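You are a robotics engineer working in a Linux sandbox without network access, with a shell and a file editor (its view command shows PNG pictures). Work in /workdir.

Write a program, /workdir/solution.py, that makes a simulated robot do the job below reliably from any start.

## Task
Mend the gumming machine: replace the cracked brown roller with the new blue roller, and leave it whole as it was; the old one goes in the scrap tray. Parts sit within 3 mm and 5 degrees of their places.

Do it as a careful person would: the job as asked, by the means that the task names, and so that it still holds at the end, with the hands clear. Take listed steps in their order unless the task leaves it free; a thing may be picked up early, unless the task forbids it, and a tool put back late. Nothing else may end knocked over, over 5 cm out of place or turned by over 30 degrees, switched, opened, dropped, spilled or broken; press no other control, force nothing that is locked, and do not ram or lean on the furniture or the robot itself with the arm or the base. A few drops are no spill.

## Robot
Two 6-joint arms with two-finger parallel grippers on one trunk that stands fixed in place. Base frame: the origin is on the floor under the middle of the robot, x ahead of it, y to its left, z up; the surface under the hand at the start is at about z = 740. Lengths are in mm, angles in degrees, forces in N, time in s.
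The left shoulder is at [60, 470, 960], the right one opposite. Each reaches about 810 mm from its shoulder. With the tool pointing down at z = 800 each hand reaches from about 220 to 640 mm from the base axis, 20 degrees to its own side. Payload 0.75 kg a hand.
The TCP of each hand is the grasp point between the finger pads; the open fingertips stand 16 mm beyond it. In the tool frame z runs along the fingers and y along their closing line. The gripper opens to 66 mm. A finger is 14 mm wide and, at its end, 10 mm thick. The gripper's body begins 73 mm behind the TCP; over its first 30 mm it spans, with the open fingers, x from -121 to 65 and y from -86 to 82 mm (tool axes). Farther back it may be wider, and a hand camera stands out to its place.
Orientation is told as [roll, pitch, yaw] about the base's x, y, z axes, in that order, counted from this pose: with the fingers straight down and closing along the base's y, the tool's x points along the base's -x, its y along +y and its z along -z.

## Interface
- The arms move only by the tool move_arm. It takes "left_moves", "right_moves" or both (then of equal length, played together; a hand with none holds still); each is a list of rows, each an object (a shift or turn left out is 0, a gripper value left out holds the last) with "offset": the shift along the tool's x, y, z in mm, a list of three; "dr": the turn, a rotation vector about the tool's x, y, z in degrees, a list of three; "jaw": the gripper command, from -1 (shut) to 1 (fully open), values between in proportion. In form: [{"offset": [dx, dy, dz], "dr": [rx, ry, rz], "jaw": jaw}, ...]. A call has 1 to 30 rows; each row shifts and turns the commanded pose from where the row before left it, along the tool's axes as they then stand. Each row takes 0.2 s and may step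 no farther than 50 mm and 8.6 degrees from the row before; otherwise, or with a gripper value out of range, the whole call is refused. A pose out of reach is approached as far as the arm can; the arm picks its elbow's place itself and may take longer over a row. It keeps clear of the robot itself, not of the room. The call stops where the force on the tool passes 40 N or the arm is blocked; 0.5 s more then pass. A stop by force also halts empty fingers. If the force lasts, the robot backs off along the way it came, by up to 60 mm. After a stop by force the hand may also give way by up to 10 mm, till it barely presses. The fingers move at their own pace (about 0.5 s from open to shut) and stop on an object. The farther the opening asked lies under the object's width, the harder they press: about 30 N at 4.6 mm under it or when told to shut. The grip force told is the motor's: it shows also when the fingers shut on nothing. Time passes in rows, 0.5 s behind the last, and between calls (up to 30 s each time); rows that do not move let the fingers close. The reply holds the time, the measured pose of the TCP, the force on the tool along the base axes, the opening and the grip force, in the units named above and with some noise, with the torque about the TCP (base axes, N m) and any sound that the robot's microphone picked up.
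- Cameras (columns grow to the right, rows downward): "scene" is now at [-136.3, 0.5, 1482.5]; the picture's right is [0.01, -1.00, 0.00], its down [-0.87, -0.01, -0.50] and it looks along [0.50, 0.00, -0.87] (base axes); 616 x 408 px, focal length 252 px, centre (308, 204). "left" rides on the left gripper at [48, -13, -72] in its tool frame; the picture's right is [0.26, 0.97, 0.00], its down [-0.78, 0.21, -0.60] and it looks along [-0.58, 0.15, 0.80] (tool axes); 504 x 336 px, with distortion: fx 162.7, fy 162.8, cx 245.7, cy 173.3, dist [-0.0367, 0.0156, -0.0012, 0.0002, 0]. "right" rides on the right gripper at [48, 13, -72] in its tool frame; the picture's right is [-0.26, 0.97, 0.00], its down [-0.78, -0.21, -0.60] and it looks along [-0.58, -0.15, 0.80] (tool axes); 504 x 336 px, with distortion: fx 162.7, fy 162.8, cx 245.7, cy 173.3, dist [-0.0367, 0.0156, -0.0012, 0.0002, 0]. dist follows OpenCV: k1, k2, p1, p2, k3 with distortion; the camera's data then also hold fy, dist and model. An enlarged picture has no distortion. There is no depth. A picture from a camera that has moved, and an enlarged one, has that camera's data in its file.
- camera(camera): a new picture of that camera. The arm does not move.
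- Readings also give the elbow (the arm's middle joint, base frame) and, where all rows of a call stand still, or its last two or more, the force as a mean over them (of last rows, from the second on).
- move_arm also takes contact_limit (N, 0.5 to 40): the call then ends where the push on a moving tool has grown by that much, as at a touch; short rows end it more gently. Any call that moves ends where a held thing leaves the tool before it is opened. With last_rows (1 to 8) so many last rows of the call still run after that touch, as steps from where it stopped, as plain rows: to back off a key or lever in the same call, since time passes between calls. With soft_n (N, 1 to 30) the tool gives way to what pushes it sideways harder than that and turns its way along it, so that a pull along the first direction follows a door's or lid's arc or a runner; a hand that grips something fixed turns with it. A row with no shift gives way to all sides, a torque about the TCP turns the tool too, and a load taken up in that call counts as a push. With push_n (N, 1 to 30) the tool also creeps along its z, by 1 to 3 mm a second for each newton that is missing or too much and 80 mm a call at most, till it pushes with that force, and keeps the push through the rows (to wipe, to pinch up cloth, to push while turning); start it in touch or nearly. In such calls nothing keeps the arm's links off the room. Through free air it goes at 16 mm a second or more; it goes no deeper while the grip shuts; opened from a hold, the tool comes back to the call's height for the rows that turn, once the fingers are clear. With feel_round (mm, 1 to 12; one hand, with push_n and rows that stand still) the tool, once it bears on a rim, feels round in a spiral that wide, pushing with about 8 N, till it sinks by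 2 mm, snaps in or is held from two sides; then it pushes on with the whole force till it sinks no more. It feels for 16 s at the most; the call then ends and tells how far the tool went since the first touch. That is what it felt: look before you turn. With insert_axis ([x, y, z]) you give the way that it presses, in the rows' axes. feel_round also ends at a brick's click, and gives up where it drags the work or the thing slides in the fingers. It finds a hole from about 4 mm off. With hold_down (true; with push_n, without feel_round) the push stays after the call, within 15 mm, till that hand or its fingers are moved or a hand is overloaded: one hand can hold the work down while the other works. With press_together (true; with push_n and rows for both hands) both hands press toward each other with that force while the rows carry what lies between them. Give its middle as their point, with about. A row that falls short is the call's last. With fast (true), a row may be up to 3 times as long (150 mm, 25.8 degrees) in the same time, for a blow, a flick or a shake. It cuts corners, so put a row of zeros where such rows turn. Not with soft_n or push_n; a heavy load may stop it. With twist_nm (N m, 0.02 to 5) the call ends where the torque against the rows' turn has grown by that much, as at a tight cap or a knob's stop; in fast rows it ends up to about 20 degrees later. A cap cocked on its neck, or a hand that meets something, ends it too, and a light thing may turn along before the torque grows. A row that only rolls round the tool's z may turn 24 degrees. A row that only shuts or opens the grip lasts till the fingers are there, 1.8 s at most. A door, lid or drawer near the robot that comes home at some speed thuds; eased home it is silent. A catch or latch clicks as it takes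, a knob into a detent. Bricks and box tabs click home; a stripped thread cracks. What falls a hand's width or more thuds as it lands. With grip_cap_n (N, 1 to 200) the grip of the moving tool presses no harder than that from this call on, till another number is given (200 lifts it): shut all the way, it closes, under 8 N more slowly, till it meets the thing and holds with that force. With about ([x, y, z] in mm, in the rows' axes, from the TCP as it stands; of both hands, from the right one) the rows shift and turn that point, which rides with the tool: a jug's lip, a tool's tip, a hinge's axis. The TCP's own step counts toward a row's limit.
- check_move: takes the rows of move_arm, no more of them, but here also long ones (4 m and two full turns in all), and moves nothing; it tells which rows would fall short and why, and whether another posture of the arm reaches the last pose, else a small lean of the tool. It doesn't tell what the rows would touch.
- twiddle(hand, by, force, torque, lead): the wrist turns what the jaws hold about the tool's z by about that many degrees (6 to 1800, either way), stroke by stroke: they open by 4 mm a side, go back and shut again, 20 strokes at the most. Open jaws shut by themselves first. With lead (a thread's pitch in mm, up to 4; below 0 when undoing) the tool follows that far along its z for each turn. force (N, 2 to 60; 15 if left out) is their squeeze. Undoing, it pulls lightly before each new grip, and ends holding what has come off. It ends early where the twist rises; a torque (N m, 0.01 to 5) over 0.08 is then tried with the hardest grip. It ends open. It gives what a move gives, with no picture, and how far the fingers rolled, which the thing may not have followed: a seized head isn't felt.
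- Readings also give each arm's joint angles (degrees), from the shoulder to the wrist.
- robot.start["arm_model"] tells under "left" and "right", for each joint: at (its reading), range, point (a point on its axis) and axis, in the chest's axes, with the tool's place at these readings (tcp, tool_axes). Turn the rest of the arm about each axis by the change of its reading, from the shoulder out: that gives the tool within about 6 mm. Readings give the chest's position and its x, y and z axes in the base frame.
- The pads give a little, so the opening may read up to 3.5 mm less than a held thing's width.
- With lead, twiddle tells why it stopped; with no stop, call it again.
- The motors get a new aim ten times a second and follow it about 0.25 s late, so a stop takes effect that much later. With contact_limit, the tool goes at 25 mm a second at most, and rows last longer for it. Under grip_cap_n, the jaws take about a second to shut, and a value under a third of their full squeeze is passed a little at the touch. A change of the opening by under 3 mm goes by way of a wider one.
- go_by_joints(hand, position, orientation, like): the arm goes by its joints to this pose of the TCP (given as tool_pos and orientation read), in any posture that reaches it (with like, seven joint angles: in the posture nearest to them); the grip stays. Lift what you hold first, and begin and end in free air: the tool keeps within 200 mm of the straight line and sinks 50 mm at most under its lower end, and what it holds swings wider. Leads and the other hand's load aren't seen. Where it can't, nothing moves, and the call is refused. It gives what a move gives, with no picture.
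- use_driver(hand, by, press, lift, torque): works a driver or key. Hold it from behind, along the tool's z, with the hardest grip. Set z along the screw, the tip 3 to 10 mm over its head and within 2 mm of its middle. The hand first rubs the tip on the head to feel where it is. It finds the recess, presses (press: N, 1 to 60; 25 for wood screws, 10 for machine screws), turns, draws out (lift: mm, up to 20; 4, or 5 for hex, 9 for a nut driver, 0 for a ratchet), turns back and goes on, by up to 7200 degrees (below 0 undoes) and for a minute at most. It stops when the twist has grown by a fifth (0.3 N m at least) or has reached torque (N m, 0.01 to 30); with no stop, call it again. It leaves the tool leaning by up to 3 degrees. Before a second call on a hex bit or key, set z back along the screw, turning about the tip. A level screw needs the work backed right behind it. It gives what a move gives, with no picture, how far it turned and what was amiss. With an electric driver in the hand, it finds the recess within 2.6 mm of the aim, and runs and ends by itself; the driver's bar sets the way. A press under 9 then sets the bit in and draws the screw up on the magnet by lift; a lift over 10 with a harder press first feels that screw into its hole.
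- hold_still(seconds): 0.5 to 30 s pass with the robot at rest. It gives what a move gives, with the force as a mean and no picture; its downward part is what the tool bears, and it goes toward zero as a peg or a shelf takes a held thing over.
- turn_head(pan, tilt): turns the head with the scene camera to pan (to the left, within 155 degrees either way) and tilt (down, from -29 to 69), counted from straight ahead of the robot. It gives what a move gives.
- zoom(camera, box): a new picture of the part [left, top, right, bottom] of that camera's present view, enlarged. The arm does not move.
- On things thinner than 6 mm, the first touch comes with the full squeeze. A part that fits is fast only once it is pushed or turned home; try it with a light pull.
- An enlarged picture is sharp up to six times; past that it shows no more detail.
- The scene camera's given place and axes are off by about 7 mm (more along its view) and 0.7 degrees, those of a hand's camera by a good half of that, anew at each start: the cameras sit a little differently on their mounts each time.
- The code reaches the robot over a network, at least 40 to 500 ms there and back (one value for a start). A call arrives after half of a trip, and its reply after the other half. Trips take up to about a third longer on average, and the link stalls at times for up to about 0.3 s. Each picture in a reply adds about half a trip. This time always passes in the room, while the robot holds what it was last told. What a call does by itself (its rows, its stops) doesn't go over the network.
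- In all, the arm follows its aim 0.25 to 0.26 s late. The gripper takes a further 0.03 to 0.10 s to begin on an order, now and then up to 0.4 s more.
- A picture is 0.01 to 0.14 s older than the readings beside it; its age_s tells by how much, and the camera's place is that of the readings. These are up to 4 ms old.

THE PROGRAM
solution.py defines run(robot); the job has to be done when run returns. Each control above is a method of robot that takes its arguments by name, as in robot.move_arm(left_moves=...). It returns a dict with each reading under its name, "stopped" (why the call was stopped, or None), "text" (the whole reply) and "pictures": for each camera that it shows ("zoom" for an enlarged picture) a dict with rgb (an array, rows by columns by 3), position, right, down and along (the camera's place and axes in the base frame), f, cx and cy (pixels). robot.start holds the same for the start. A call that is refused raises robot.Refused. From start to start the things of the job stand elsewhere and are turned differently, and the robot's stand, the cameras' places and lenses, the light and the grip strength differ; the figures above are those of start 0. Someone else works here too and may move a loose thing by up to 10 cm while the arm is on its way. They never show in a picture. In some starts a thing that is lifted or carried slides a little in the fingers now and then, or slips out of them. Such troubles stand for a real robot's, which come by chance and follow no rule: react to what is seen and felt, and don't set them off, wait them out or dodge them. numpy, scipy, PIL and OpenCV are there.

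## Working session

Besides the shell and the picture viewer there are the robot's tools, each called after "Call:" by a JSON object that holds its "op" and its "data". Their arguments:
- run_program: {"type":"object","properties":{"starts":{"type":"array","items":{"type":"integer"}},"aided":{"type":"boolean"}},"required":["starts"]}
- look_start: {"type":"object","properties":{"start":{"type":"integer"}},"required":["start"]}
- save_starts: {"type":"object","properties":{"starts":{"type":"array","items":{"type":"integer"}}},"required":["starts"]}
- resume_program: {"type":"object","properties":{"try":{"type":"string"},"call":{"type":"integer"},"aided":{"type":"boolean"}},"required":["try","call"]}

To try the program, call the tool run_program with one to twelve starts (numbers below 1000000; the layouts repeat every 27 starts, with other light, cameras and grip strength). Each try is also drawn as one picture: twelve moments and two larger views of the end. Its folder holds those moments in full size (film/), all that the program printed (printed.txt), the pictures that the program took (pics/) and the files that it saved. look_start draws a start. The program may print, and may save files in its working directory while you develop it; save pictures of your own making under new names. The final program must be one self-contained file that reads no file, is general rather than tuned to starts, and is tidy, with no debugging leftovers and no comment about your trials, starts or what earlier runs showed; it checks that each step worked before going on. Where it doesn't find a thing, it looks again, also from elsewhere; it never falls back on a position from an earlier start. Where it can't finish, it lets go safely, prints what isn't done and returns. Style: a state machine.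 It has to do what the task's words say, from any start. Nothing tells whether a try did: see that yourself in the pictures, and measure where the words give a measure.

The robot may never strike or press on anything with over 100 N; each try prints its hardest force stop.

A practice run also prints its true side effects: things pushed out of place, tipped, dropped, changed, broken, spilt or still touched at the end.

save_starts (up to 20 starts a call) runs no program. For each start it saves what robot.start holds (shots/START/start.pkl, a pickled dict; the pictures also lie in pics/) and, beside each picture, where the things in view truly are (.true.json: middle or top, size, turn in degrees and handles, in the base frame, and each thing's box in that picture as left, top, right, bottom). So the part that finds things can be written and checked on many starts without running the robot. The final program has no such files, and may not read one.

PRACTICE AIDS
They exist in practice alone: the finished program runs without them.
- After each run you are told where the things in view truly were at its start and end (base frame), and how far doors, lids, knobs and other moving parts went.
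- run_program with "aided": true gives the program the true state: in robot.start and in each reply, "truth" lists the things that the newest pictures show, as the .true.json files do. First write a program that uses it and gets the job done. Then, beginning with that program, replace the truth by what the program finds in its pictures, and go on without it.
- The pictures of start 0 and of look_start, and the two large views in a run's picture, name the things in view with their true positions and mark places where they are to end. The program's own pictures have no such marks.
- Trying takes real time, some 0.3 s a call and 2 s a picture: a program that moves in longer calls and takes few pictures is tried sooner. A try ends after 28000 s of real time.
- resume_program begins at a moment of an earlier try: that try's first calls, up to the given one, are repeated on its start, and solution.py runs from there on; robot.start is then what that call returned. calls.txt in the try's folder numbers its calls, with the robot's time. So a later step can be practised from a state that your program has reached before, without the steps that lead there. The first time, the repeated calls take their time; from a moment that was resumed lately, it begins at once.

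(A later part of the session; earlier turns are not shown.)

```bash
cd /workdir/dev; cat p1_geometry.py p2_shapes.py p3_models.py
```

```text
import itertools
from collections import namedtuple

import cv2
import numpy as np
from scipy import linalg, ndimage
from scipy.spatial.transform import Rotation

X, Y, Z = np.eye(3)


# ---------------------------------------------------------------- poses (4 x 4 matrices, mm and degrees)

def unit(v):
    v = np.asarray(v, float)
    return v / np.maximum(np.linalg.norm(v, axis=-1, keepdims=True), 1e-12)


def turn(rotvec):
    return cv2.Rodrigues(np.radians(np.asarray(rotvec, float)))[0]


def rotvec(R):
    return Rotation.from_matrix(R[:3, :3]).as_rotvec(degrees=True)


def pose(p=(0, 0, 0), R=np.eye(3)):
    T = np.eye(4)
    T[:3, :3], T[:3, 3] = R, p
    return T


def step(x):
    """The pose for three shifts and a rotation vector."""
    return pose(x[:3], turn(x[3:6]))


def unstep(T):
    return np.r_[T[:3, 3], rotvec(T)]


def inv(T):
    return pose(-T[:3, :3].T @ T[:3, 3], T[:3, :3].T)


def apply(T, points):
    return np.asarray(points, float) @ T[:3, :3].T + T[:3, 3]


def shifted(T, shift):
    T = T.copy()
    T[..., :3, 3] += shift
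    return T


def gap(A, B):
    """The shift and the turn from one pose to another, in the base's axes."""
    return np.r_[B[:3, 3] - A[:3, 3], rotvec(B[:3, :3] @ A[:3, :3].T)]


def bridged(A, gap_):
    return pose(A[:3, 3] + gap_[:3], turn(gap_[3:6]) @ A[:3, :3])


def flat(x, y, z, yaw):
    return pose((x, y, z), turn(Z * yaw))


def yaw_of(T):
    """The heading of a thing whose length lies along its y."""
    return float(np.degrees(np.arctan2(-T[0, 1], T[1, 1])))


def wrap(angle, period=360):
    return (angle + period / 2) % period - period / 2


# ---------------------------------------------------------------- shapes

class Solid:
    """A convex piece of one material: its bounding planes, and its edges as
    (end, end, rounding, normal of one face, normal of the other, faces meet in a visible crease)."""

    def __init__(self, material, normals, offsets, edges, corners):
        self.material, self.edges, self.corners = material, edges, np.array(corners, float)
        self.normals, self.offsets = np.array(normals, float), np.array(offsets, float)


def loft(material, low, high, rounding=0.0):
    """The convex solid between two outlines with the same number of corners."""
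    low, high = np.array(low, float), np.array(high, float)
    count, middle = len(low), (low.mean(0) + high.mean(0)) / 2
    anchors = np.vstack([low, low[0], high[0]])
    normals = unit(np.vstack([np.cross(np.roll(low, -1, 0) - low, high - low),
                              *[np.cross(ring[1] - ring[0], ring[2] - ring[1]) for ring in (low, high)]]))
    normals *= np.sign(np.sum(normals * (anchors - middle), 1, keepdims=True))
    offsets = np.sum(normals * anchors, 1)

    def corner(side, end):
        faces = [(side - 1) % count, side % count, count + end]
        return np.linalg.solve(normals[faces], offsets[faces] - rounding)

    edges = []
    for i in range(count):
        edges.append((corner(i, 0), corner(i, 1), rounding, normals[i], normals[(i - 1) % count], True))
        edges += [(corner(i, end), corner(i + 1, end), rounding, normals[i], normals[count + end], True)
                  for end in (0, 1)]
    if rounding:
        bevels = unit([edge[3] + edge[4] for edge in edges])
        normals, offsets = [*normals, *bevels], [*offsets, *(np.sum(bevels * [edge[0] for edge in edges], 1) + rounding)]
    return Solid(material, normals, offsets, edges, [*low, *high])


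def prism(material, outline, y0, y1, rounding=0.0):
    """A convex outline in x and z, drawn out along y."""
    return loft(material, *[[(x, y, z) for x, z in outline] for y in (y0, y1)], rounding)


def box(material, x0, x1, y0, y1, z0, z1, rounding=0.0):
    return prism(material, [(x0, z0), (x1, z0), (x1, z1), (x0, z1)], y0, y1, rounding)


def cylinder(material, radius, y0, y1, rounding=0.0):
    """A cylinder round the y axis."""
    y0, y1 = sorted((y0, y1))
    angles = np.arange(16) * np.pi / 8
    spokes = np.c_[np.cos(angles), 0 * angles, np.sin(angles)]
    edges = [(Y * (y0 + 2), Y * (y1 - 2), radius, side * Y, 0 * Y, False) for side in (1, -1)]
    for a, b in zip(spokes, np.roll(spokes, -1, 0)):
        reach = (radius - rounding) * 1.015
        for y, face in ((y0 + rounding, -Y), (y1 - rounding, Y)):
            edges.append((a * reach + Y * y, b * reach + Y * y, rounding, unit(a + b), face, False))
    return Solid(material, [*spokes, -Y, Y], [*[radius * 0.985] * 16, -y0, y1], edges,
                 [*(spokes * radius + Y * y0), *(spokes * radius + Y * y1)])


class Shape:
    """Solids that move as one, with points spread along their edges."""

    def __init__(self, solids, spacing=5.0):
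        self.solids = solids
        self.corners = np.vstack([s.corners for s in solids])
        rows, self.material = [], []
        for solid in solids:
            for a, b, rounding, n1, n2, crease in solid.edges:
                length = np.linalg.norm(b - a)
                count = int(np.ceil(length / spacing))
                for t in (np.arange(count) + 0.5) / count:
                    rows.append([*(a + t * (b - a)), *unit(b - a), *n1, *n2, rounding, length / count, crease])
                    self.material.append(solid.material)
        rows = np.array(rows).reshape(-1, 15)
        self.point, self.tangent, self.n1, self.n2 = np.split(rows[:, :12], 4, 1)
        self.rounding, self.length, self.crease = rows[:, 12], rows[:, 13], rows[:, 14] > 0
        self.material = np.array(self.material)
        self.seam = np.zeros(len(rows), bool)
        for solid in solids:
            def inside(a, b):
                return np.all((self.point + 0.2 * (a * self.n1 + b * self.n2)) @ solid.normals.T < solid.offsets, 1)
            self.seam |= (self.material == solid.material) & self.crease & (inside(1, -1) | inside(-1, 1)) & ~inside(1, 1)

    def outline(self, eye):
        """Edge points as they show from the eye: which ones, where, their outward direction, and
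        whether they lie on the solid's outline (else on a crease)."""
        sight = eye - self.point
        round_ = ~self.n2.any(1)
        across = unit(np.cross(self.tangent, sight))
        toward = sight - self.tangent * np.sum(sight * self.tangent, 1, keepdims=True)
        front1, front2 = np.sum(self.n1 * sight, 1) > 0, np.sum(self.n2 * sight, 1) > 0
        rim = round_ | (front1 != front2)
        side = np.where(round_, self.n1[:, 1], np.sum(across * (self.n1 + self.n2), 1))
        across *= np.where(side < 0, -1, 1)[:, None]
        sine = np.minimum(self.rounding / np.linalg.norm(toward, axis=1), 0.99)[:, None]
        bulge = np.where(rim[:, None], across * np.sqrt(1 - sine ** 2) + unit(toward) * sine, unit(self.n1 + self.n2))
        shown = np.flatnonzero((rim | (front1 & front2 & self.crease)) & ~self.seam)
        return shown, (self.point + bulge * self.rounding[:, None])[shown], across[shown], rim[shown]

    def hits(self, eye, rays):
        """For each ray from the eye: how far along it the shape is met (inf if not), and the material there."""
        nearest, material = np.full(len(rays), np.inf), np.full(len(rays), '', 'U8')
        for solid in self.solids:
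            rate = rays @ solid.normals.T
            rate[np.abs(rate) < 1e-9] = 1e-9
            t = (solid.offsets - solid.normals @ eye) / rate
            enter, leave = np.where(rate < 0, t, -np.inf).max(1), np.where(rate > 0, t, np.inf).min(1)
            met = (enter < leave) & (enter > 0) & (enter < nearest)
            nearest[met], material[met] = enter[met], solid.material
        return nearest, material

    def distance(self, points):
        """A lower bound on how far each point lies outside the shape."""
        return np.min([(points @ s.normals.T - s.offsets).max(-1) for s in self.solids], 0)


# ---------------------------------------------------------------- the things of the job (each with its length along y)

BOTH = (1, -1)
POST_TOP = 130.0
NOTCHES = (-75, 0, 75)


def machine():
    pan = [box('metal', -47, 47, -94, 94, 6, 8), *(box('metal', side * 45, side * 47, -94, 94, 6, 20) for side in BOTH),
           *(box('metal', -47, 47, end * 92, end * 94, 6, 20) for end in BOTH)]
    for solid in pan:
        solid.edges = []
    solids = [box('green', -55, 55, -139.5, 139.5, 0, 6, 0.8), *pan]
    post = [(11.75, 6), (32, 6), (32, POST_TOP - 4), (28, POST_TOP), (12.75, POST_TOP), (11.75, POST_TOP - 1)]
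    for end in BOTH:
        solids.append(box('green', -8.75, 8.75, end * 97, end * 113, 6, 38))
        for side in BOTH:
            solids.append(prism('green', [(side * x, z) for x, z in post], end * 97, end * 113))
            solids.append(box('green', side * 8.75, side * 11.75, end * 97, end * 113, 6, 104))
    return Shape(solids)


def roller(material, radius):
    solids = [cylinder(material, radius, -89.5, 89.5, 1.5)]
    for end in BOTH:
        solids += [cylinder('chrome', 11.5, end * 89.5, end * 93), cylinder('brass', 8, end * 93, end * 113),
                   cylinder('metal', 5, end * 113, end * 120)]
    return Shape(solids)


def pipe():
    solids = [cylinder('white', 9, -91.5, 91.5)]
    for end in BOTH:
        solids += [box('white', -14, 14, end * 91.5, end * 95.5, -9, 9), box('white', -11, 11, end * 97, end * 113, -9, 9)]
    return Shape(solids)


def cap():
    return Shape([box('red', -19, 19, -12, 12, -4, 12, 2.5), box('red', -11.3, 11.3, -7, 7, -12, -4)], 3)


def roller_rest():
    solids = [box('wood', -115, 115, -85, 85, 0, 8)]
    for side, end in itertools.product(BOTH, BOTH):
        for block in ((4.5, 70.5, 59, 16), (79.5, 115, 115, 91)):
            solids.append(prism('wood', [(side * x, z) for x, z in zip(block, (8, 8, 21, 21))], end * 54, end * 66))
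    return Shape(solids)


def tray():
    floor, walls = box('yellow', -61, 61, -141, 141, 0, 4), []
    for side in BOTH:
        walls += [box('yellow', side * 60, side * 63, -133, 133, 0, 33.5), box('yellow', -53, 53, side * 140, side * 143, 0, 33.5)]
    corners = [loft('yellow', *[np.array([(62, 132, z), (63, 137, z), (57, 143, z), (52, 142, z)]) * (side, end, 1) for z in (0, 33.5)])
               for side, end in itertools.product(BOTH, BOTH)]
    for solid in (floor, *corners):
        solid.edges = []
    for wall in walls:
        wall.edges = [e for e in wall.edges if np.linalg.norm(e[0] - e[1]) > 50 and np.any(np.abs(e[0][:2]) > (62, 142))]
    return Shape([floor, *corners, *walls])


SHAPES = {'machine': machine(), 'tray': tray(), 'rest': roller_rest(), 'brown roller': roller('brown', 18),
          'blue roller': roller('blue', 18), 'steel roller': roller('metal', 15), 'pipe': pipe(),
          'left cap': cap(), 'right cap': cap()}

# A part's kind, its place in the machine, its width between the pads, its middle's height over its foot, its weight.
Part = namedtuple('Part', 'kind seat width foot weight')
PARTS = {'brown roller': Part('roller', pose((0, 0, 46)), 36, 18, 2.5),
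         'blue roller': Part('roller', pose((0, 0, 46)), 36, 18, 2.5),
         'steel roller': Part('roller', pose((0, 0, 79)), 30, 15, 4.5),
         'pipe': Part('pipe', pose((0, 0, 113)), 18, 9, 0.5),
         'left cap': Part('cap', pose((0, 105, 134)), 38, 12, 0.1),
         'right cap': Part('cap', pose((0, -105, 134)), 38, 12, 0.1)}


def width_at(name, grip):
    """How wide a part is between the pads of a tool with this pose on it."""
    return 24 if PARTS[name].kind == 'cap' and abs(grip[1, 1]) > 0.7 else PARTS[name].width


def grid(xs, ys, zs):
    return np.array(list(itertools.product(xs, ys, zs)), float)


def marks(name):
    """What tells a thing from afar: materials, each with its weight, points that show it and points beside that don't."""
    if name == 'machine':
        return [('red', 0.5, grid([0], (-105, 105), [140]), grid((-50, 50), (-140, -70, 70, 140), [140])),
                ('green', 0.5, np.vstack([grid([-32], (-105, 105), (30, 70, 110)), grid([-45], (-127, 127), [6])]),
                 np.vstack([grid([-75], (-120, 0, 120), [0]), grid([-40], (-160, 160), [0])]))]
    if name in ('tray', 'rest'):
        material, x, y, z = ('yellow', 65, 145, 20) if name == 'tray' else ('wood', 115, 85, 8)
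        xs, ys = np.linspace(15 - x, x - 15, 4), np.linspace(15 - y, y - 15, 4)
        return [(material, 1, grid(xs, ys, [z]), np.vstack([grid((-x - 22, x + 22), ys, [z]), grid(xs, (-y - 22, y + 22), [z])]))]
    if PARTS[name].kind == 'cap':
        return [('red', 1, grid((-8, 8), (-3, 3), [4]), np.vstack([grid((-34, 34), [0], [4]), grid((-14, 14), (-28, 28), [4])]))]
    ys, beside = np.linspace(-78, 78, 7), PARTS[name].width * 0.6 + 10
    material = SHAPES[name].solids[0].material.replace('metal', 'white')
    body = (material, 0.7, grid([0], ys, [0]), np.vstack([grid((-beside, beside), ys, [0]), grid((-3, 3), (-132, 132), [0])]))
    bushes = ('brass', 0.3, grid([0], (-103, 103), [0]), grid((-22, 22), (-103, 103), [0]))
    return [body] if name == 'pipe' else [body, bushes]


def finger_tip(side):
    """The last 30 mm of a finger as the hand's camera sees it; its pad lies at y = 0."""
    tip = loft('black', [(8, 0, 15.7), (-1.9, 0, 15.7), (-1.9, side * 1.5, 15.7), (8, side * 1.5, 15.7)],
               [(14, side * 3, -14), (-12.5, side * 3, -14), (-12.5, side * 15, -14), (14, side * 15, -14)])
    tip.edges = [(*edge[:5], False) for edge in tip.edges if max(edge[0][2], edge[1][2]) > 0]
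    return Shape([tip], 1.0)


def finger(side):
    return Shape([finger_tip(side).solids[0],
                  loft('black', [(14, side * 3, -14), (-12.5, side * 3, -14), (-12.5, side * 15, -14), (14, side * 15, -14)],
                       [(26, side * 12, -73), (-26, side * 12, -73), (-26, side * 45, -73), (26, side * 45, -73)])])


def gripper_body(sign):
    return Shape([box('black', -28, 28, -86, 86, -102, -73), box('black', -121, -28, -24, 24, -135, -80),
                  box('black', 42, 66, sign * 13 - 11, sign * 13 + 11, -90, -68), box('black', -32, 32, -32, 32, -230, -102)])


FINGERS = {side: finger(side) for side in BOTH}
BODIES = {'left': gripper_body(-1), 'right': gripper_body(1)}
```

```bash
cd /workdir/dev; cat p4_vision.py p5_arm.py
```

```text
# ---------------------------------------------------------------- pictures

def ramp(value, zero, one):
    return np.clip((value - zero) / (one - zero), 0, 1)


def tones(rgb):
    """Redness, yellowness and log brightness of colours that are given relative to the bench's."""
    log = np.log(np.maximum(rgb, 0) + 0.03)
    return log[..., 0] - log[..., 1], log[..., 1] - log[..., 2], log.mean(-1)


def likeness(material, rgb):
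    """How well colours (relative to the bench's) suit a material, from 0 to 1."""
    red, yellow, light = tones(rgb)
    lit = ramp(light, -1.7, -1.35)
    if material == 'red':
        return ramp(red, 0.35, 0.7) * ramp(yellow, 0.6, 0.4)
    if material == 'blue':
        return ramp(red, -0.2, -0.4) * ramp(yellow, -0.3, -0.5) * ramp(light, -2.2, -1.9)
    if material == 'green':
        return ramp(red, -0.085, -0.16) * ramp(yellow, -0.42, -0.3) * lit
    if material == 'yellow':
        return ramp(yellow, 0.5, 0.9) * ramp(light, -1.3, -1.0)
    if material == 'brass':
        return ramp(yellow, 0.2, 0.5) * ramp(red, 0.7, 0.5)
    if material == 'wood':
        return ramp(yellow, 0.08, 0.18) * ramp(yellow, 0.7, 0.5) * ramp(red, 0.5, 0.35) * lit
    if material == 'brown':
        return ramp(red + yellow, 0.0, 0.2) * ramp(light, -0.35, -0.6) * ramp(red, 0.7, 0.5) * ramp(yellow, 0.9, 0.7)
    if material == 'black':
        return ramp(light, -0.95, -1.3) * ramp(np.hypot(red + 0.05, yellow + 0.1), 0.3, 0.18)
    pale = ramp(np.hypot(red + 0.04, yellow + 0.06), 0.3, 0.15)
    if material == 'white':
        return pale * ramp(red + yellow, 0.02, -0.13) * ramp(red, -0.19, -0.13) * ramp(light, -1.3, -0.9)
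    return pale * lit


class View:
    """A picture with its lens, its colours taken relative to the bench's."""

    def __init__(self, picture, camera, bench):
        self.camera = camera
        rgb = picture['rgb'] / np.asarray(bench)
        blue = rgb[..., 2]
        glare = (ramp(rgb.min(2), 0.9, 1.0) * ramp(blue / rgb.max(2).clip(0.1), 0.85, 0.95) * ramp(blue, 1.1, 1.25))[..., None]
        self.rgb = ((1 - glare) * rgb + glare * rgb[..., 2:] * (0.84, 0.9, 1)).astype(np.float32)
        self.size = np.array(self.rgb.shape[1::-1])
        self.f = np.array([picture['f'], picture.get('fy', picture['f'])])
        self.centre = np.array([picture['cx'], picture['cy']]) - 0.5
        self.dist = picture.get('dist', np.zeros(5))
        u, _, vt = np.linalg.svd(np.c_[picture['right'], picture['down'], picture['along']])
        self.told = pose(picture['position'], u @ vt)

    def pixels(self, points):
        """Where points in the camera's frame show."""
        depth = np.maximum(points[..., 2], 1.0)
        x, y = points[..., 0] / depth, points[..., 1] / depth
        if np.any(self.dist):
            k1, k2, p1, p2 = self.dist[:4]
            r2 = np.minimum(x * x + y * y, 4.0)
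            gain = 1 + k1 * r2 + k2 * r2 * r2
            x, y = x * gain + 2 * p1 * x * y + p2 * (r2 + 2 * x * x), y * gain + p1 * (r2 + 2 * y * y) + 2 * p2 * x * y
        return np.stack([x, y], -1) * self.f + self.centre

    def inside(self, pixels, margin=3):
        return np.all((pixels >= margin) & (pixels <= self.size - 1 - margin), -1)


def sample(image, pixels):
    """The image's values at an array of pixel places."""
    spots = pixels.reshape(-1, 2).astype(np.float32)
    padded = np.zeros((-(-len(spots) // 1024) * 1024, 2), np.float32)
    padded[:len(spots)] = spots
    values = cv2.remap(image, padded.reshape(-1, 1024, 2), None, cv2.INTER_LINEAR, borderMode=cv2.BORDER_REPLICATE)
    return values.reshape(len(padded), -1)[:len(spots)].reshape(pixels.shape[:-1] + image.shape[2:])


# ---------------------------------------------------------------- fitting models to pictures

COLOURED = ('red', 'blue', 'green', 'yellow', 'brass', 'wood', 'brown', 'black')


class Edges:
    """The edge points of some shapes that a view should show, and how they move with a fit's unknowns."""

    def __init__(self, view, shapes, fitted, frames, nudged):
        self.view = view
        to_camera = inv(frames[view.camera])
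        found = []
        for name in fitted:
            shape, T = shapes[name], to_camera @ frames[name]
            index, point, outward, rim = shape.outline(inv(T)[:3, 3])
            place = apply(T, point)
            keep = (place[:, 2] > 15) & view.inside(view.pixels(place))
            index, point, place = index[keep], point[keep], place[keep]
            rates = [(apply(inv(other[view.camera]) @ other[name], point) - place) / 1e-3 for other in nudged]
            found.append((place, outward[keep] @ T[:3, :3].T, shape.tangent[index] @ T[:3, :3].T, rim[keep],
                          shape.material[index], shape.length[index], np.full(len(index), name, 'U16'),
                          np.stack(rates, -1)))
        place, outward, tangent, rim, material, length, owner, rate = map(np.concatenate, zip(*found))
        gap = outward * np.maximum(place[:, 2:] / view.f[0], 0.8)
        rays = np.vstack([place - gap, place + gap])
        reach, seen = np.full(len(rays), np.inf), np.full(len(rays), '', 'U8')
        for name, shape in shapes.items():
            T = inv(frames[name]) @ frames[view.camera]
            t, what = shape.hits(T[:3, 3], rays @ T[:3, :3].T)
            seen = np.where(t < reach, what, seen)
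            reach = np.minimum(t, reach)
        ahead = ((1 - reach) * np.linalg.norm(rays, axis=1)).reshape(2, -1)
        within, beyond = seen.reshape(2, -1)
        keep = (within == material) & (ahead[0] < 7) & (ahead[1] < 3)
        keep &= ~(rim & (beyond == material) & (ahead[1] > -4))
        pixel = view.pixels(place)
        run = (view.pixels(place + 0.1 * tangent) - pixel) * 10 * length[:, None]
        keep &= np.linalg.norm(run, axis=1) > 0.7
        normal = unit(run) @ [[0, 1], [-1, 0]]
        normal *= np.where(np.sum((view.pixels(place + 0.1 * outward) - pixel) * normal, 1) < 0, -1, 1)[:, None]
        self.place, self.rate, self.pixel = place[keep], rate[keep], pixel[keep]
        self.normal, self.run = normal[keep], run[keep]
        self.material, self.beyond, self.owner = material[keep], beyond[keep], owner[keep]
        self.weight = np.clip(np.linalg.norm(self.run, axis=1) / 6, 0.2, 1)
        self.contrasted = (self.material != self.beyond) & np.isin(self.material, (*COLOURED, 'white'))
        moved = view.pixels(self.place[:, None] + 1e-3 * self.rate.transpose(0, 2, 1)) - self.pixel[:, None]
        self.slope = np.einsum('nkc,nc->nk', moved, self.normal) / 1e-3
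        self.spread = np.linalg.norm(moved, axis=2) / 1e-3

    def rough_scores(self, changes, blur):
        """For each change of the unknowns: how well coloured outlines meet the picture, blurred by so many pixels."""
        scores = np.zeros(len(changes))
        for material in set(self.material[self.contrasted]):
            index = np.flatnonzero(self.contrasted & (self.material == material))
            index = index[::-(-len(index) // 150)]
            share = self.weight[self.contrasted & (self.material == material)].sum() ** 0.5
            pixel = self.view.pixels(self.place[index] + np.einsum('nck,pk->pnc', self.rate[index], changes))
            chance = cv2.GaussianBlur(likeness(material, self.view.rgb).astype(np.float32), (0, 0), blur * 0.6)
            gap = self.normal[index] * blur
            gain = (sample(chance, pixel - gap) - sample(chance, pixel + gap)) * self.view.inside(pixel, 0)
            scores += gain @ self.weight[index] * share / self.weight[index].sum()
        return scores

    def evidence(self, reach):
        """Offsets along each point's normal, in pixels, and how much like its edge the picture looks at each."""
        pitch = np.maximum(reach / 20, 0.5)[:, None]
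        offsets = np.arange(-26, 27) * pitch
        line = self.pixel[:, None] + offsets[..., None] * self.normal[:, None]
        run = self.run * np.minimum(1, 12 / np.linalg.norm(self.run, axis=1, keepdims=True))
        colour = sum(sample(self.view.rgb, line + share * run[:, None]) for share in (-0.4, -0.2, 0, 0.2, 0.4)) / 5
        rise = ndimage.gaussian_filter1d(colour, 1.5, axis=1, order=1)
        level = ndimage.gaussian_filter1d(colour.mean(2), 4, axis=1) + 0.3
        contrast = np.linalg.norm(rise, axis=2) * 5 / level
        inner, outer = np.roll(colour, 4, 1), np.roll(colour, -4, 1)
        suits = np.ones_like(contrast)
        for material in set(self.material):
            rows = self.material == material
            within = likeness(material, inner[rows])
            without = likeness(material, outer[rows])
            same = (self.beyond[rows] == material)[:, None]
            if material in COLOURED:
                suits[rows] = np.where(same, 0.5 * within * without, np.clip(1.5 * (within - without), 0, 1))
            elif material == 'white':
                suits[rows] = 0.4 * likeness('metal', inner[rows]) + 0.6 * np.clip(1.5 * (within - without), 0, 1)
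            else:
                suits[rows] = 0.7 * within
            if material != 'black':
                suits[rows] *= 1 - 0.8 * likeness('black', outer[rows])
        for material in set(self.beyond) & set(COLOURED):
            rows = (self.beyond == material) & (self.material != material)
            suits[rows] *= 0.4 + 0.6 * likeness(material, outer[rows])
        valid = self.view.inside(line, 2) & (np.abs(offsets) <= np.maximum(reach, 2)[:, None])
        self.hidden = (self.material != 'black') & (likeness('black', inner[:, 26]) > 0.5)
        return offsets, contrast * valid, contrast / (contrast + 0.12) * suits * valid

    def matches(self, reach):
        """The best edge near each point: its offset in pixels and its quality."""
        offsets, contrast, score = self.evidence(reach)
        left, right = np.roll(contrast, 1, 1), np.roll(contrast, -1, 1)
        peak = (contrast >= left) & (contrast > right) & (left > 0) & (right > 0)
        near = np.exp(-0.5 * (offsets / np.maximum(0.6 * reach, 1.5)[:, None]) ** 2)
        best = np.argmax(score * peak * near, 1)
        at = np.arange(len(best)), best
        shift = 0.5 * (left[at] - right[at]) / np.minimum(left[at] - 2 * contrast[at] + right[at], -1e-9)
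        return offsets[at] + np.clip(shift, -0.5, 0.5) * (offsets[:, 1] - offsets[:, 0]), (score * peak)[at]


class Fit:
    """Fits unknowns x (each with a prior spread about 0) so that the shapes meet the views.
    place(x) gives the pose of each shape and each camera by name; shapes that aren't fitted only hide others."""

    def __init__(self, views, shapes, fitted, place, spread, rough=True, seed=0):
        self.views, self.shapes, self.fitted = views, shapes, fitted
        self.spread = np.asarray(spread, float)
        self.place = lambda u: place(u * self.spread)
        self.u = np.zeros(len(self.spread))
        self.random = np.random.default_rng(seed)
        scatter = np.eye(len(self.u))
        if rough:
            scatter = self.search_colours(scatter)
        self.search_edges(scatter)
        self.refine()
        self.x = self.u * self.spread
        self.frames = place(self.x)
        self.score = sum(self.support[name] * self.count[name] for name in fitted) / (sum(self.count.values()) + 2)

    def edges(self):
        frames = self.place(self.u)
        nudged = [self.place(self.u + 1e-3 * d) for d in np.eye(len(self.u))]
        sets = [Edges(view, self.shapes, self.fitted, frames, nudged) for view in self.views]
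        return [e for e in sets if len(e.pixel)]

    def anneal(self, score, scatter, mean, count=400):
        """One round of a random search: the mean and scatter of the best changes tried."""
        tried = mean + self.random.standard_normal((count, len(self.u))) @ scatter.T
        tried[0] = mean
        value = score(tried)
        value -= 0.01 * np.ptp(value) * np.sum((self.u + tried) ** 2, 1) / np.sqrt(len(self.u))
        best = tried[np.argsort(-value)[:count // 12]]
        centre = np.average(best, 0, np.linspace(1, 0.1, len(best)))
        return centre, np.linalg.cholesky(0.65 * np.cov(best.T).reshape(len(mean), -1) + 0.35 * scatter @ scatter.T)

    def search_colours(self, scatter):
        scatter = scatter * 1.3
        for _ in range(3):
            sets, mean = self.edges(), np.zeros(len(self.u))
            for _ in range(4):
                blurs = [np.clip(0.6 * np.median(np.linalg.norm(e.slope @ scatter, axis=1)), 1.5, 14) for e in sets]
                mean, scatter = self.anneal(
                    lambda tried: sum((e.rough_scores(tried, b) for e, b in zip(sets, blurs)), np.zeros(len(tried))),
                    scatter, mean)
            self.u = self.u + mean
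        return np.linalg.cholesky(2 * scatter @ scatter.T + 0.01 * np.eye(len(self.u)))

    def search_edges(self, scatter):
        sets, mean = self.edges(), np.zeros(len(self.u))
        if not sets:
            return
        slope, weight = np.vstack([e.slope for e in sets]), np.concatenate([e.weight for e in sets])
        reach = np.clip(3 * np.linalg.norm(slope @ scatter, axis=1), 4, 40)
        parts = np.split(reach, np.cumsum([len(e.pixel) for e in sets])[:-1])
        offsets, _, table = map(np.vstack, zip(*[e.evidence(r) for e, r in zip(sets, parts)]))
        pitch, rows = offsets[:, 1] - offsets[:, 0], np.arange(len(table))
        for blur in (4, 4, 3, 3, 2, 2, 1.5, 1.5, 1, 1, 1, 1):
            soft = ndimage.gaussian_filter1d(table, blur, axis=1, mode='constant')

            def score(tried):
                return soft[rows, np.clip(np.rint(tried @ slope.T / pitch).astype(int) + 26, 0, 52)] @ weight
            mean, scatter = self.anneal(score, scatter, mean)
        self.u = self.u + mean

    def refine(self):
        self.information = np.eye(len(self.u))
        self.support, self.count = dict.fromkeys(self.fitted, 0.0), dict.fromkeys(self.fitted, 0.0)
        for width in (8, 5, 3.5):
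            sets = self.sets = self.edges()
            if not sets:
                return
            offset, quality = map(np.concatenate, zip(*[e.matches(np.full(len(e.pixel), width)) for e in sets]))
            slope, weight = np.vstack([e.slope for e in sets]), np.concatenate([e.weight for e in sets])
            noise = np.concatenate([np.hypot(0.6, 0.25 * e.view.f[0] / e.place[:, 2]) for e in sets])
            change = np.zeros(len(self.u))
            for scale in (width / 2, width / 3, 1.2, 1, 1):
                miss = (offset - slope @ change) / noise
                trust = weight * quality / (1 + (miss / scale) ** 2) ** 2 / noise ** 2 / 2
                self.information = slope.T @ (slope * trust[:, None]) + np.eye(len(self.u))
                change = np.linalg.solve(self.information, slope.T @ (trust * offset) - self.u)
            self.u = self.u + change
        self.miss, self.quality = offset - slope @ change, quality
        met = ramp(quality, 0.05, 0.3) * ramp(np.abs(self.miss) / noise, 3, 1.5)
        owner, shown = np.concatenate([e.owner for e in sets]), weight * ~np.concatenate([e.hidden for e in sets])
        for name in self.fitted:
            self.count[name] = float(shown[owner == name].sum())
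            self.support[name] = float((met * shown)[owner == name].sum() / (self.count[name] + 2))


# ---------------------------------------------------------------- arms

UPPER_ARM, FOREARM, HAND = np.array([59.55, 0, 300]), 300.0, 199.7
POINTING_DOWN = np.diag([-1.0, 1, -1])
STICTION = np.array([0.33, 0.68, 0.52, 0.14, 0.2, 0.33])    # half the band in which each joint stays put
SAG = np.array([0, 0.35, 0.15, 0, 0, 0])                    # where the middle of that band lies
JOLT = np.array([0.1, 0.11, 0.13, 0.16, 0.18, 0.16])        # how far off a joint comes to rest when it has moved
STIFFNESS = np.array([67, 195, 225, 50, 75, 10])            # N m per radian
LEVER = np.array([1, 1, 1, 0.8, 1.2, 1.6])                  # what a degree about each of the tool's axes counts, in mm


class Setback(Exception):
    """A step didn't work."""


class Kinematics:
    def __init__(self, side):
        self.sign = 1 if side == 'right' else -1
        self.shoulder = np.array([60.0, -470 * self.sign, 960])

    def forward(self, q):
        s = self.sign
        upper = turn(Z * s * q[0]) @ turn(Y * q[1])
        fore = upper @ turn(Y * q[2])
        R = fore @ turn(Z * s * q[3]) @ turn(Y * q[4]) @ turn(Z * s * q[5])
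        return pose(self.shoulder + upper @ UPPER_ARM + FOREARM * fore[:, 2] + HAND * R[:, 2], R)

    def wrist(self, T):
        """From the shoulder to the wrist."""
        return T[..., :3, 3] - HAND * T[..., :3, 2] - self.shoulder

    def joints(self, T):
        """The joint angles for a pose, or for each of many."""
        (x, y, z), upper = np.moveaxis(self.wrist(T), -1, 0), np.linalg.norm(UPPER_ARM)
        bend = np.arccos(np.clip((x * x + y * y + z * z - upper ** 2 - FOREARM ** 2) / (2 * upper * FOREARM), -1, 1))
        lift = np.arctan2(np.hypot(x, y), z) - np.arctan2(FOREARM * np.sin(bend), upper + FOREARM * np.cos(bend))
        waist, crank = np.arctan2(y, x), np.arctan2(UPPER_ARM[0], UPPER_ARM[2])
        cw, sw, cf, sf = np.cos(waist), np.sin(waist), np.cos(lift + bend), np.sin(lift + bend)
        fore = np.array([[cw * cf, sw * cf, -sf], [-sw, cw, 0 * cw], [cw * sf, sw * sf, cf]])
        M = np.einsum('ij...,...jk->ik...', fore, T[..., :3, :3])
        roll, pitch, spin = np.arctan2(M[1, 2], M[0, 2]), np.arccos(np.clip(M[2, 2], -1, 1)), np.arctan2(M[2, 1], -M[2, 0])
        return np.degrees(np.stack([self.sign * waist, lift - crank, bend + crank, self.sign * roll, pitch, self.sign * spin], -1))

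    def within_reach(self, T, reach=600.0):
        w = self.wrist(T)
        return shifted(T, -unit(w) * max(0.0, np.linalg.norm(w) - reach))

    def give(self, q):
        """How many degrees each joint yields to a newton along the vertical."""
        levers = np.array([self.forward(q + d)[2, 3] - self.forward(q)[2, 3] for d in np.eye(6) * 0.1]) / np.radians(0.1)
        return np.degrees(levers / 1000 / STIFFNESS)


def rows_for(A, B, shift, angle):
    change = unstep(inv(A) @ B)
    return int(np.ceil(max(np.linalg.norm(change[:3]) / shift, np.linalg.norm(change[3:]) / angle, 0.01)))


def between(A, B, share):
    return pose(A[:3, 3] + share * (B[:3, 3] - A[:3, 3]), A[:3, :3] @ turn(share * rotvec(inv(A) @ B)))


class Drive(Kinematics):
    """Moves one arm to poses as its motors read them, making up for the friction of its joints and for its load."""

    def __init__(self, robot, side):
        super().__init__(side)
        self.robot, self.side, self.heard = robot, side, []
        self.take(robot.start)
        self.aim, self.heading, self.sag, self.band = self.read, np.zeros(6), SAG.copy(), STICTION.copy()
        self.lift = 0.0

    def take(self, reply):
        side = self.side
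        self.read = pose(reply[side + '_tool_pos'],
                         Rotation.from_euler('xyz', reply[side + '_orientation'], degrees=True).as_matrix() @ POINTING_DOWN)
        self.force, self.opening = np.array(reply[side + '_ft_force']), reply[side + '_opening']
        if reply.get('heard'):
            self.heard.append(str(reply['heard']))

    def has_heard(self, sound):
        return any(sound in heard for heard in self.heard)

    def send(self, aims, opening=None):
        """Plays aims, one to a row where the step allows it."""
        steps, last = [], self.aim
        for aim in aims:
            count = rows_for(last, aim, 48, 8.3)
            steps += [between(last, aim, (i + 1) / count) for i in range(count)]
            last = aim
        for first in range(0, len(steps), 30):
            rows = []
            for aim in steps[first:first + 30]:
                change = unstep(inv(self.aim) @ aim)
                rows.append({'offset': change[:3].tolist(), 'dr': change[3:].tolist()})
                if opening is not None:
                    rows[-1]['jaw'] = float(np.clip(opening / 33 - 1, -1, 1))
                self.aim = aim
            reply = self.robot.move_arm(**{self.side + '_moves': rows})
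            self.take(reply)
            if reply['stopped']:
                self.aim, self.heading = self.read, np.zeros(6)
                raise Setback(reply['stopped'])

    def offset(self, q):
        """How far beyond these joint angles the motors must aim to get there."""
        return self.heading * self.band - self.sag + (self.lift * self.give(q) if self.lift else 0)

    def aim_for(self, q):
        return self.within_reach(self.forward(q + self.offset(q)), 603.5)

    def learn(self, moved, gain):
        """Takes up what the joints that were driven have fallen short by."""
        q = self.joints(self.read)
        miss = np.clip((q + self.offset(q) - self.joints(self.aim)) * moved, -1, 1)
        self.sag = self.sag + gain * miss
        self.band = np.clip(self.band - 0.12 * miss * self.heading, 0.5 * STICTION, 1.7 * STICTION)

    def run(self, path, pace=35.0, opening=None):
        """Goes through free air along straight lines through the poses, by so many mm a row."""
        q, last, aims = self.joints(self.read), self.read, []
        for goal in path:
            count = rows_for(last, goal, pace, pace / 5.5)
            for i in range(count):
                ahead = self.joints(self.within_reach(between(last, goal, (i + 1) / count)))
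                moves = np.abs(ahead - q) > JOLT
                self.heading, q = np.where(moves, np.sign(ahead - q), self.heading), np.where(moves, ahead, q)
                aims.append(self.aim_for(q))
            last = goal
        self.send(aims, opening)
        self.learn(np.abs(self.heading) == 1, 0.5)

    def miss(self, goal):
        return unstep(inv(self.read) @ goal) * LEVER

    def nudge(self, goal, share=0.7, gain=0.2):
        """One small move toward a pose close by, with those joints alone that are worth moving."""
        q, miss = self.joints(self.read), self.miss(goal)
        slope = np.array([unstep(inv(self.read) @ self.forward(q + d)) for d in np.eye(6) * 0.1]).T * 10 * LEVER[:, None]
        noise = np.sum(slope ** 2, 0) * JOLT ** 2
        best, change = np.inf, np.zeros(6)
        for moved in itertools.product((0, 1), repeat=6):
            if any(moved):
                tried = np.linalg.lstsq(slope * moved, miss, rcond=None)[0]
                cost = np.sum((miss - slope @ tried) ** 2) + noise @ moved
                if cost < best:
                    best, change = cost, tried * moved
        self.heading = np.where(change != 0, np.sign(change), 0.5 * np.sign(self.heading))
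        self.send([self.aim_for(q + share * change)] * 2)
        self.learn(change != 0, gain)

    def settle(self, goal, within=1.2, tries=4):
        """Closes in on a pose."""
        for _ in range(tries):
            if np.linalg.norm(self.miss(goal)) < within:
                break
            self.nudge(goal)

    def relax(self, opening=None):
        """Lets the motors aim where the arm is, so that it presses on nothing."""
        self.heading = np.zeros(6)
        self.send([self.aim_for(self.joints(self.read))] * 2, opening)
```

```bash
cd /workdir/dev; cat devlog.py guards.py inject.py off3.py off4.py lg.sh ev.sh fs.py ed.py a41.py a43.py
```

```text
import pickle, time, traceback, os
np.set_printoptions(precision=1, suppress=True, linewidth=220)
_L = open('log.txt', 'w'); _S = dict(n=0, truth={}, draws=0, t=0, log=[], views=[])
def note(*a): print(_S['n'], *a, file=_L, flush=True)
_print = print
class Logged:
    def __init__(s, robot): s.r, s.start, s.Refused = robot, robot.start, robot.Refused
    def __getattr__(s, name):
        def call(**kw):
            r = getattr(s.r, name)(**kw); _S['n'] += 1
            _S['pics'] = _S.get('pics', 0) + (name in ('zoom', 'camera'))
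            _S['log'].append((name, kw, {k: v for k, v in r.items() if k not in ('pictures', 'text')}))
            if r.get('truth'): _S['truth'] = r['truth']
            if r.get('stopped'): note('STOP', r['stopped'])
            if r.get('heard'): note('HEARD', r['heard'])
            return r
        return call
def save_fit(fit, tag):
    n = 0; ids = []
    for v in fit.views:
        im = np.clip(v.rgb * [200, 185, 165], 0, 255).astype(np.uint8).copy()
        for e in getattr(fit, 'sets', []):
            if e.view is v:
                for i, (p, r) in enumerate(zip(e.pixel, e.run)):
                    good = fit.quality[n + i] > .12 and abs(fit.miss[n + i]) < 1.5
                    c = (0, 255, 0) if good else (0, 120, 255) if e.hidden[i] else (255, 0, 255)
                    a, b = (p - .25 * r) * 16, (p + .25 * r) * 16
                    cv2.line(im, tuple(a.astype(int)), tuple(b.astype(int)), c, 1, cv2.LINE_AA, 4)
                n += len(e.pixel)
        cv2.putText(im, tag, (4, 16), 0, .5, (255, 255, 0), 1)
        cv2.imwrite('fit%03d.jpg' % _S['draws'], im[..., ::-1]); ids.append(_S['draws']); _S['draws'] += 1
    return ids
TRUE = {'blue roller': 'new blue roller', 'brown roller': 'cracked brown roller', 'steel roller': 'steel roller', 'pipe': 'gum pipe', 'left cap': 'keeper cap', 'right cap': 'keeper cap', 'tray': 'scrap tray', 'rest': 'roller rest'}
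def vs_truth(name, T, M):
    ts = [t for t in _S['truth'] if t['name'] == TRUE.get(name)]
    if not ts or 'M' not in _S: return ''
    p = apply(inv(M), T[:3, 3]) + _S['M']
    t = min(ts, key=lambda t: np.linalg.norm(t['centre'] - p))
    if name == 'tray': return 'err%s' % np.r_[(p - t['centre'])[:2], wrap(yaw_of(T) - yaw_of(M) - t['yaw'], 180)]
    return 'err%s' % np.r_[p - t['centre'], wrap(yaw_of(T) - yaw_of(M) - 90 - t['yaw'], 180)] + (' tilt %d/%d' % (np.degrees(np.arccos(np.clip(T[2, 2], -1, 1))), t['tilt']) if kind_of(name) in ('cap', 'pipe') and (t['tilt'] or T[2, 2] < 0.99) else '')
_fit_init = Fit.__init__
def _init(self, *a, **k):
    t = time.process_time(); _fit_init(self, *a, **k)
    ids = save_fit(self, '%d %s %s' % (_S['n'], _S.get('state'), self.fitted[0]))
    n = self.fitted[0]
    note('  fit', ids, n, 'sc %.2f' % self.score, ' '.join('%s%.2f/%d' % (k[:3], v, self.count[k]) for k, v in self.support.items() if self.count[k] > 3), 'x', self.x,
         vs_truth(n, self.frames[n], self.frames['machine']) if 'machine' in self.frames else '', '%.1fs' % (time.process_time() - t))
Fit.__init__ = _init
import copy
_look = World.look
def look(self, hand, loose=(), from_afar=False):
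    _S.setdefault('looks', []).append(dict(n=_S['n'], pic=_S['pics'], state=_S.get('state'), side=hand.side, loose=tuple(loose), afar=from_afar, poses=dict(self.poses),
        scene_error=self.scene_error, colour=dict(self.colour), hands={s: copy.deepcopy({k: v for k, v in vars(h).items() if k in
        'read opening mount told_mount held grip loads faults sightings'.split()}) for s, h in self.hands.items()}))
    return _look(self, hand, loose, from_afar)
World.look = look
_nudge = Drive.nudge
def nudge(self, goal, share=0.7, gain=0.2):
    _nudge(self, goal, share, gain); J = _S['job']; M = inv(J.world.poses['machine'])
    T = M @ (self.tool @ self.grip if self.held else self.tool)
    note('   ', 'creep' if gain == 0 else 'nudge', T[:3, 3], 'miss', gap(goal, self.read), 'F', self.force, 'lift %.1f' % self.lift, 'op', self.opening)
Drive.nudge = nudge
def _wrap(name):
    f = getattr(Job, name)
    def g(self):
        _S['state'] = name; m = self.move
        note(name.upper(), (m.name, m.hand.side) if m and name not in ('survey', 'choose') else ''); t = time.process_time()
        try: r = f(self)
        except Setback as e: note('SETBACK', e); raise
        W = self.world; M = inv(W.poses['machine']) if 'machine' in W.poses else None
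        if name == 'choose' and r and self.move:
            m = self.move; d = lambda T: np.r_[(M @ T)[:3, 3], yaw_of(T), np.degrees(np.arcsin((M @ T)[:2, 2]))]
            note(' move', m.name, m.hand.side, 'cost %.1f' % m.cost, 'take', d(W.poses[m.name] @ m.taken @ m.grip), 'put', d(m.place @ m.grip), '%.1fs' % (time.process_time() - t))
        if name == 'survey':
            for n, T in W.poses.items():
                if n != 'machine': note('  pose', n, (M @ T)[:3, 3], '%.1f' % yaw_of(T), vs_truth(n, T, W.poses['machine']))
            _S.setdefault('maps', []).append((dict(W.poses), W.bench.copy(), W.clutter.astype(np.uint16)))
        if name in _S.get('stop', ()): return None
        return r
    g.__name__ = name; setattr(Job, name, g)
for _n in [n for n in 'prepare calibrate survey search choose reach grasp lift carry lay align insert release recover give_up'.split() if hasattr(Job, n)]: _wrap(_n)
def run(robot):
    for t in robot.start.get('truth', []):
        if t['name'] == 'steel roller': _S['M'] = np.array(t['centre']) - [0, 0, 79]
    J = _S['job'] = Job(Logged(robot))
    try: J.run()
    except Exception: note(traceback.format_exc()); print(traceback.format_exc()[-600:])
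    finally:
        pickle.dump(dict(log=_S['log'], looks=_S.get('looks'), maps=_S.get('maps', [])[:1], faults={s: h.faults for s, h in J.hands.items()}), open('log.pkl', 'wb'))
        print('calls', _S['n'], 'cpu %.0f' % time.process_time())
MOST_MOVES, MOST_SETBACKS = 20, 4
MOST_MOVES, MOST_SETBACKS = 26, 7
_send = Drive.send
def send(self, aims, opening=None):
    J = _S.get('job')
    if J and 'drops' not in _S:
        rng = np.random.default_rng(int(J.robot.start['pictures']['scene']['rgb'].sum()))
        _S['drops'] = {int(k): rng.uniform(0.1, 1) for k in (rng.integers(1, 6), rng.integers(7, 13))}
    if J and _S.get('state') == 'carry' and self.held and J.moves in _S['drops'] and len(aims) > 1:
        k = min(int(_S['drops'].pop(J.moves) * len(aims)), len(aims) - 1)
        _send(self, aims[:k]); _send(self, aims[k:k + 2], min(self.opening + 9, 66)); _send(self, [self.aim] * 2, 0)
        note('INJECTED', self.held, (inv(J.world.poses['machine']) @ self.tool)[:3, 3])
        raise Setback('dropped on purpose')
    _send(self, aims, opening)
Drive.send = send
exec(open('/workdir/dev/off2.py').read())
import copy
def load_run(run,s):
    D=pickle.load(open(f'/workdir/runs/{run:03d}_start{s}/log.pkl','rb'))
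    fs=sorted(glob.glob(f'/workdir/runs/{run:03d}_start{s}/pics/*.png'),key=lambda f:int(f.split('/')[-1].split('_')[0]))
    def pic(k):
        f=fs[3+k]
        p={a:(np.array(v) if isinstance(v,list) else v) for a,v in json.load(open(f[:-4]+'.json')).items()}
        p['rgb']=np.array(Image.open(f).convert('RGB')); p['file']=f.split('/')[-1][:-4]; return p
    D['pic']=pic; D['s']=s; D['npics']=len(fs)-3
    return D
def restore(D,L):
    r=Fake(D['s']); hands={k:Hand(r,k) for k in ('left','right')}
    for k,h in hands.items():
        vars(h).update(copy.deepcopy(L['hands'][k])); last=h.sightings.pop()
        loads=h.loads; h.loads=last[1]; h.note(h.forward(last[0]),last[2],last[3]-np.diag([0.25]*3+[0.07]*3)**2); h.loads=loads
    W=World(r,hands); W.lens=View(D['pic'](0),'scene',1); W.scene_error=L['scene_error']; W.poses=dict(L['poses']); W.colour=dict(L['colour'])
    r.queue=[D['pic'](k) for k in range(L['pic'],min(L['pic']+2,D['npics']))]
    return W
def last_fits():
    out=[]; init=Fit.__init__
    def f(self,*a,**k): init(self,*a,**k); out.append(self)
    Fit.__init__=f; return out
exec(open('/workdir/dev/off3.py').read())
import re
def state_at(run,s,n):
    "world as it was at the survey that ended at call n"
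    D=load_run(run,s); L=[L for L in D['looks'] if L['n']<=n][-1]; W=restore(D,L)
    for h in W.hands.values(): h.read=pose((240,-h.sign*470,1060),POINTING_DOWN); h.held=None
    W.bench,W.clutter=D['maps'][0][1],D['maps'][0][2].astype(np.float32)
    M=W.poses['machine']
    for line in open(f'/workdir/runs/{run:03d}_start{s}/log.txt'):
        m=re.match(r'(\d+)   pose ([a-z ]+) \[(.*?)\] (\S+)',line)
        if m and int(m[1])==n: W.poses[m[2]]=flat(*apply(M,np.array(m[3].split(),float)),float(m[4]))
    Z_=[x for x in D['log'][:n] if x[0] in('zoom','camera')]; k=len(Z_)
    while Z_[k-1][1]['camera']!='scene' or Z_[k-1][1]['box'][2]-Z_[k-1][1]['box'][0]<300: k-=1
    D['k']=k-1; D['wide']=view_of(W,D['pic'](k-1)); return D,W
def show_map(W,H=None):
    H=np.maximum(W.clutter,height_map(W.poses.items())) if H is None else H
    im=np.zeros(H.shape+(3,),np.uint8); im[W.bench>0]=(90,80,60); im[H>0]=(60,160,60); im[W.clutter>0]=(200,60,60); im[W.clutter>100]=(255,150,150)
    return cv2.resize(im[::-1,::-1],None,fx=1.2,fy=1.2,interpolation=cv2.INTER_NEAREST)
#!/bin/sh
# lg.sh run start : the state lines of a log
grep -E "^[0-9]+ ([A-Z]| move)" /workdir/runs/$(printf %03d $1)_start$2/log.txt | sed -E "s/\('([a-z ]+)', '([a-z]+)'\)//; s/ +/ /g" | awk '/CHOOSE|SETBACK|STOP/{printf "\n"} /GRASP|LIFT|CARRY|RELEASE|HEARD|CHOOSE/{next} {printf "%s| ", $0}' | cut -c1-330
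#!/bin/sh
# ev.sh run start : moves, setbacks and the poses of parts after setbacks
python - "$@" <<'PY'
import sys,re
L=open('/workdir/runs/%03d_start%s/log.txt'%(int(sys.argv[1]),sys.argv[2])).read().split('\n')
lo=int(sys.argv[3]) if len(sys.argv)>3 else 0; name=None; show=False; out=[]
for l in L:
    l=re.sub(' +',' ',l)
    if not re.match(r'\d+ ',l) or int(l.split()[0])<lo: continue
    m=re.match(r'(\d+) move ([a-z ]+?) (left|right) cost (\S+) (take.*) \S+s$',l)
    if m: name=m[2]; out.append(('\n' if show else ' | ')+f'{m[1]} {name} {m[3][0].upper()} {m[4]}'+(' '+m[5]+'\n' if show else '')); show=False
    elif 'INJECTED' in l or 'SETBACK' in l and 'purpose' not in l: out.append('\n'+l[:95]); show=True
    elif show and name and re.match(r'\d+ pose '+name,l): out.append('\n'+l)
print(re.sub('\n+','\n',''.join(out)))
PY
import sys,glob,cv2,numpy as np
from util import tile
run,start,cols,scale=int(sys.argv[1]),sys.argv[2],int(sys.argv[3]),float(sys.argv[4])
d=f'/workdir/runs/{run:03d}_start{start}'; ims=[]
for a in sys.argv[5:]:
    if a[0]=='p': fs=glob.glob(f'{d}/pics/{int(a[1:]):03d}_*.png')
    elif '-' in a: fs=[f'{d}/fit{i:03d}.jpg' for i in range(int(a.split('-')[0]),int(a.split('-')[1])+1)]
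    else: fs=[f'{d}/fit{int(a):03d}.jpg']
    for f in fs:
        im=cv2.imread(f)
        if im is None: continue
        im=cv2.resize(im[...,::-1],(int(504*scale),int(334*scale)),interpolation=cv2.INTER_AREA if scale<1 else cv2.INTER_CUBIC)
        cv2.putText(im,f.split('/')[-1][:6],(4,im.shape[0]-5),0,.45,(0,255,255),1); ims.append(im)
tile(ims,cols)
def sub(f, a, b):
    s = open(f).read(); assert s.count(a) == 1, (f, s.count(a), a); open(f, 'w').write(s.replace(a, b))
def between(f, a, b, new):
    s = open(f).read(); assert s.count(a) == 1, (f, a); i = s.index(a); j = s.index(b, i) if b else len(s); open(f, 'w').write(s[:i] + new + s[j:])
exec(open('off4.py').read())
ims=[]
for s,n,name in ((9,473,'left cap'),(15,308,'steel roller'),(18,122,'pipe')):
    D,W=state_at(19,s,n); W.map_bench(D['wide']); ims+=[D['pic'](D['k'])['rgb'],show_map(W)]
    P=Planner(W,name,{}); print(s,W.poses[name][:3,3],P.taking.min((1,2)),P.finishing.min(1),bool(P.straight()),len(P.spots()))
tile(ims,2)
exec(open('off4.py').read())
F=last_fits()
D,W=state_at(19,18,122); del W.poses['pipe']; W.map_bench(D['wide'])
M=inv(W.poses['machine'])
for g in W.guesses('pipe',D['wide'],9): print((M@g)[:3,3],yaw_of(g))
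# no close view of the right place exists: enlarge the wide one
p=D['pic'](D['k'])
def fake(camera,points,margin=1.25):
    v=D['wide']; px=v.pixels(apply(inv(W.camera('scene')),points)); c=(px.min(0)+px.max(0))/2; s=min(v.size/(np.ptp(px,axis=0)*margin))
    q=dict(p); A=np.array([[s,0,v.size[0]/2-s*c[0]],[0,s,v.size[1]/2-s*c[1]]]); q['rgb']=cv2.warpAffine(p['rgb'],A,tuple(v.size),flags=cv2.INTER_CUBIC)
    q['f']=p['f']*s; q['cx']=(p['cx']-.5)*s+A[0,2]+.5; q['cy']=(p['cy']-.5)*s+A[1,2]+.5; return View(q,'scene',W.colour['scene'])
W.snap=lambda *a,**k: view_of(W,D['pic'](D['k']+2))
print(W.find('pipe',D['wide']))
for f in sorted(F[:-8],key=lambda f:-f.score)[:6]+F[-8:]: print('%.2f %d'%(f.support['pipe'],f.count['pipe']),(M@f.frames['pipe'])[:3,3],f.frames['pipe'][:3,1].round(2)*100,f.frames['pipe'][2,2]*100)
T=W.poses['pipe']; print((M@T)[:3,3],yaw_of(T),np.degrees(np.arcsin(T[2,1])),np.degrees(np.arccos(T[2,2])),'truth 1,128,98 yaw -3 tilt 61',W.in_machine('pipe'))
m=plan(W,'pipe',False,{}); print(m and (m.cost,m.hand.side,m.opening,(M@T@m.taken@m.grip)[:3,2:].T,(M@m.place)[:3,2:].T))
tile([draw(max(F[:-8],key=lambda f:f.score)),draw(max(F[-8:],key=lambda f:f.score))],2)
```

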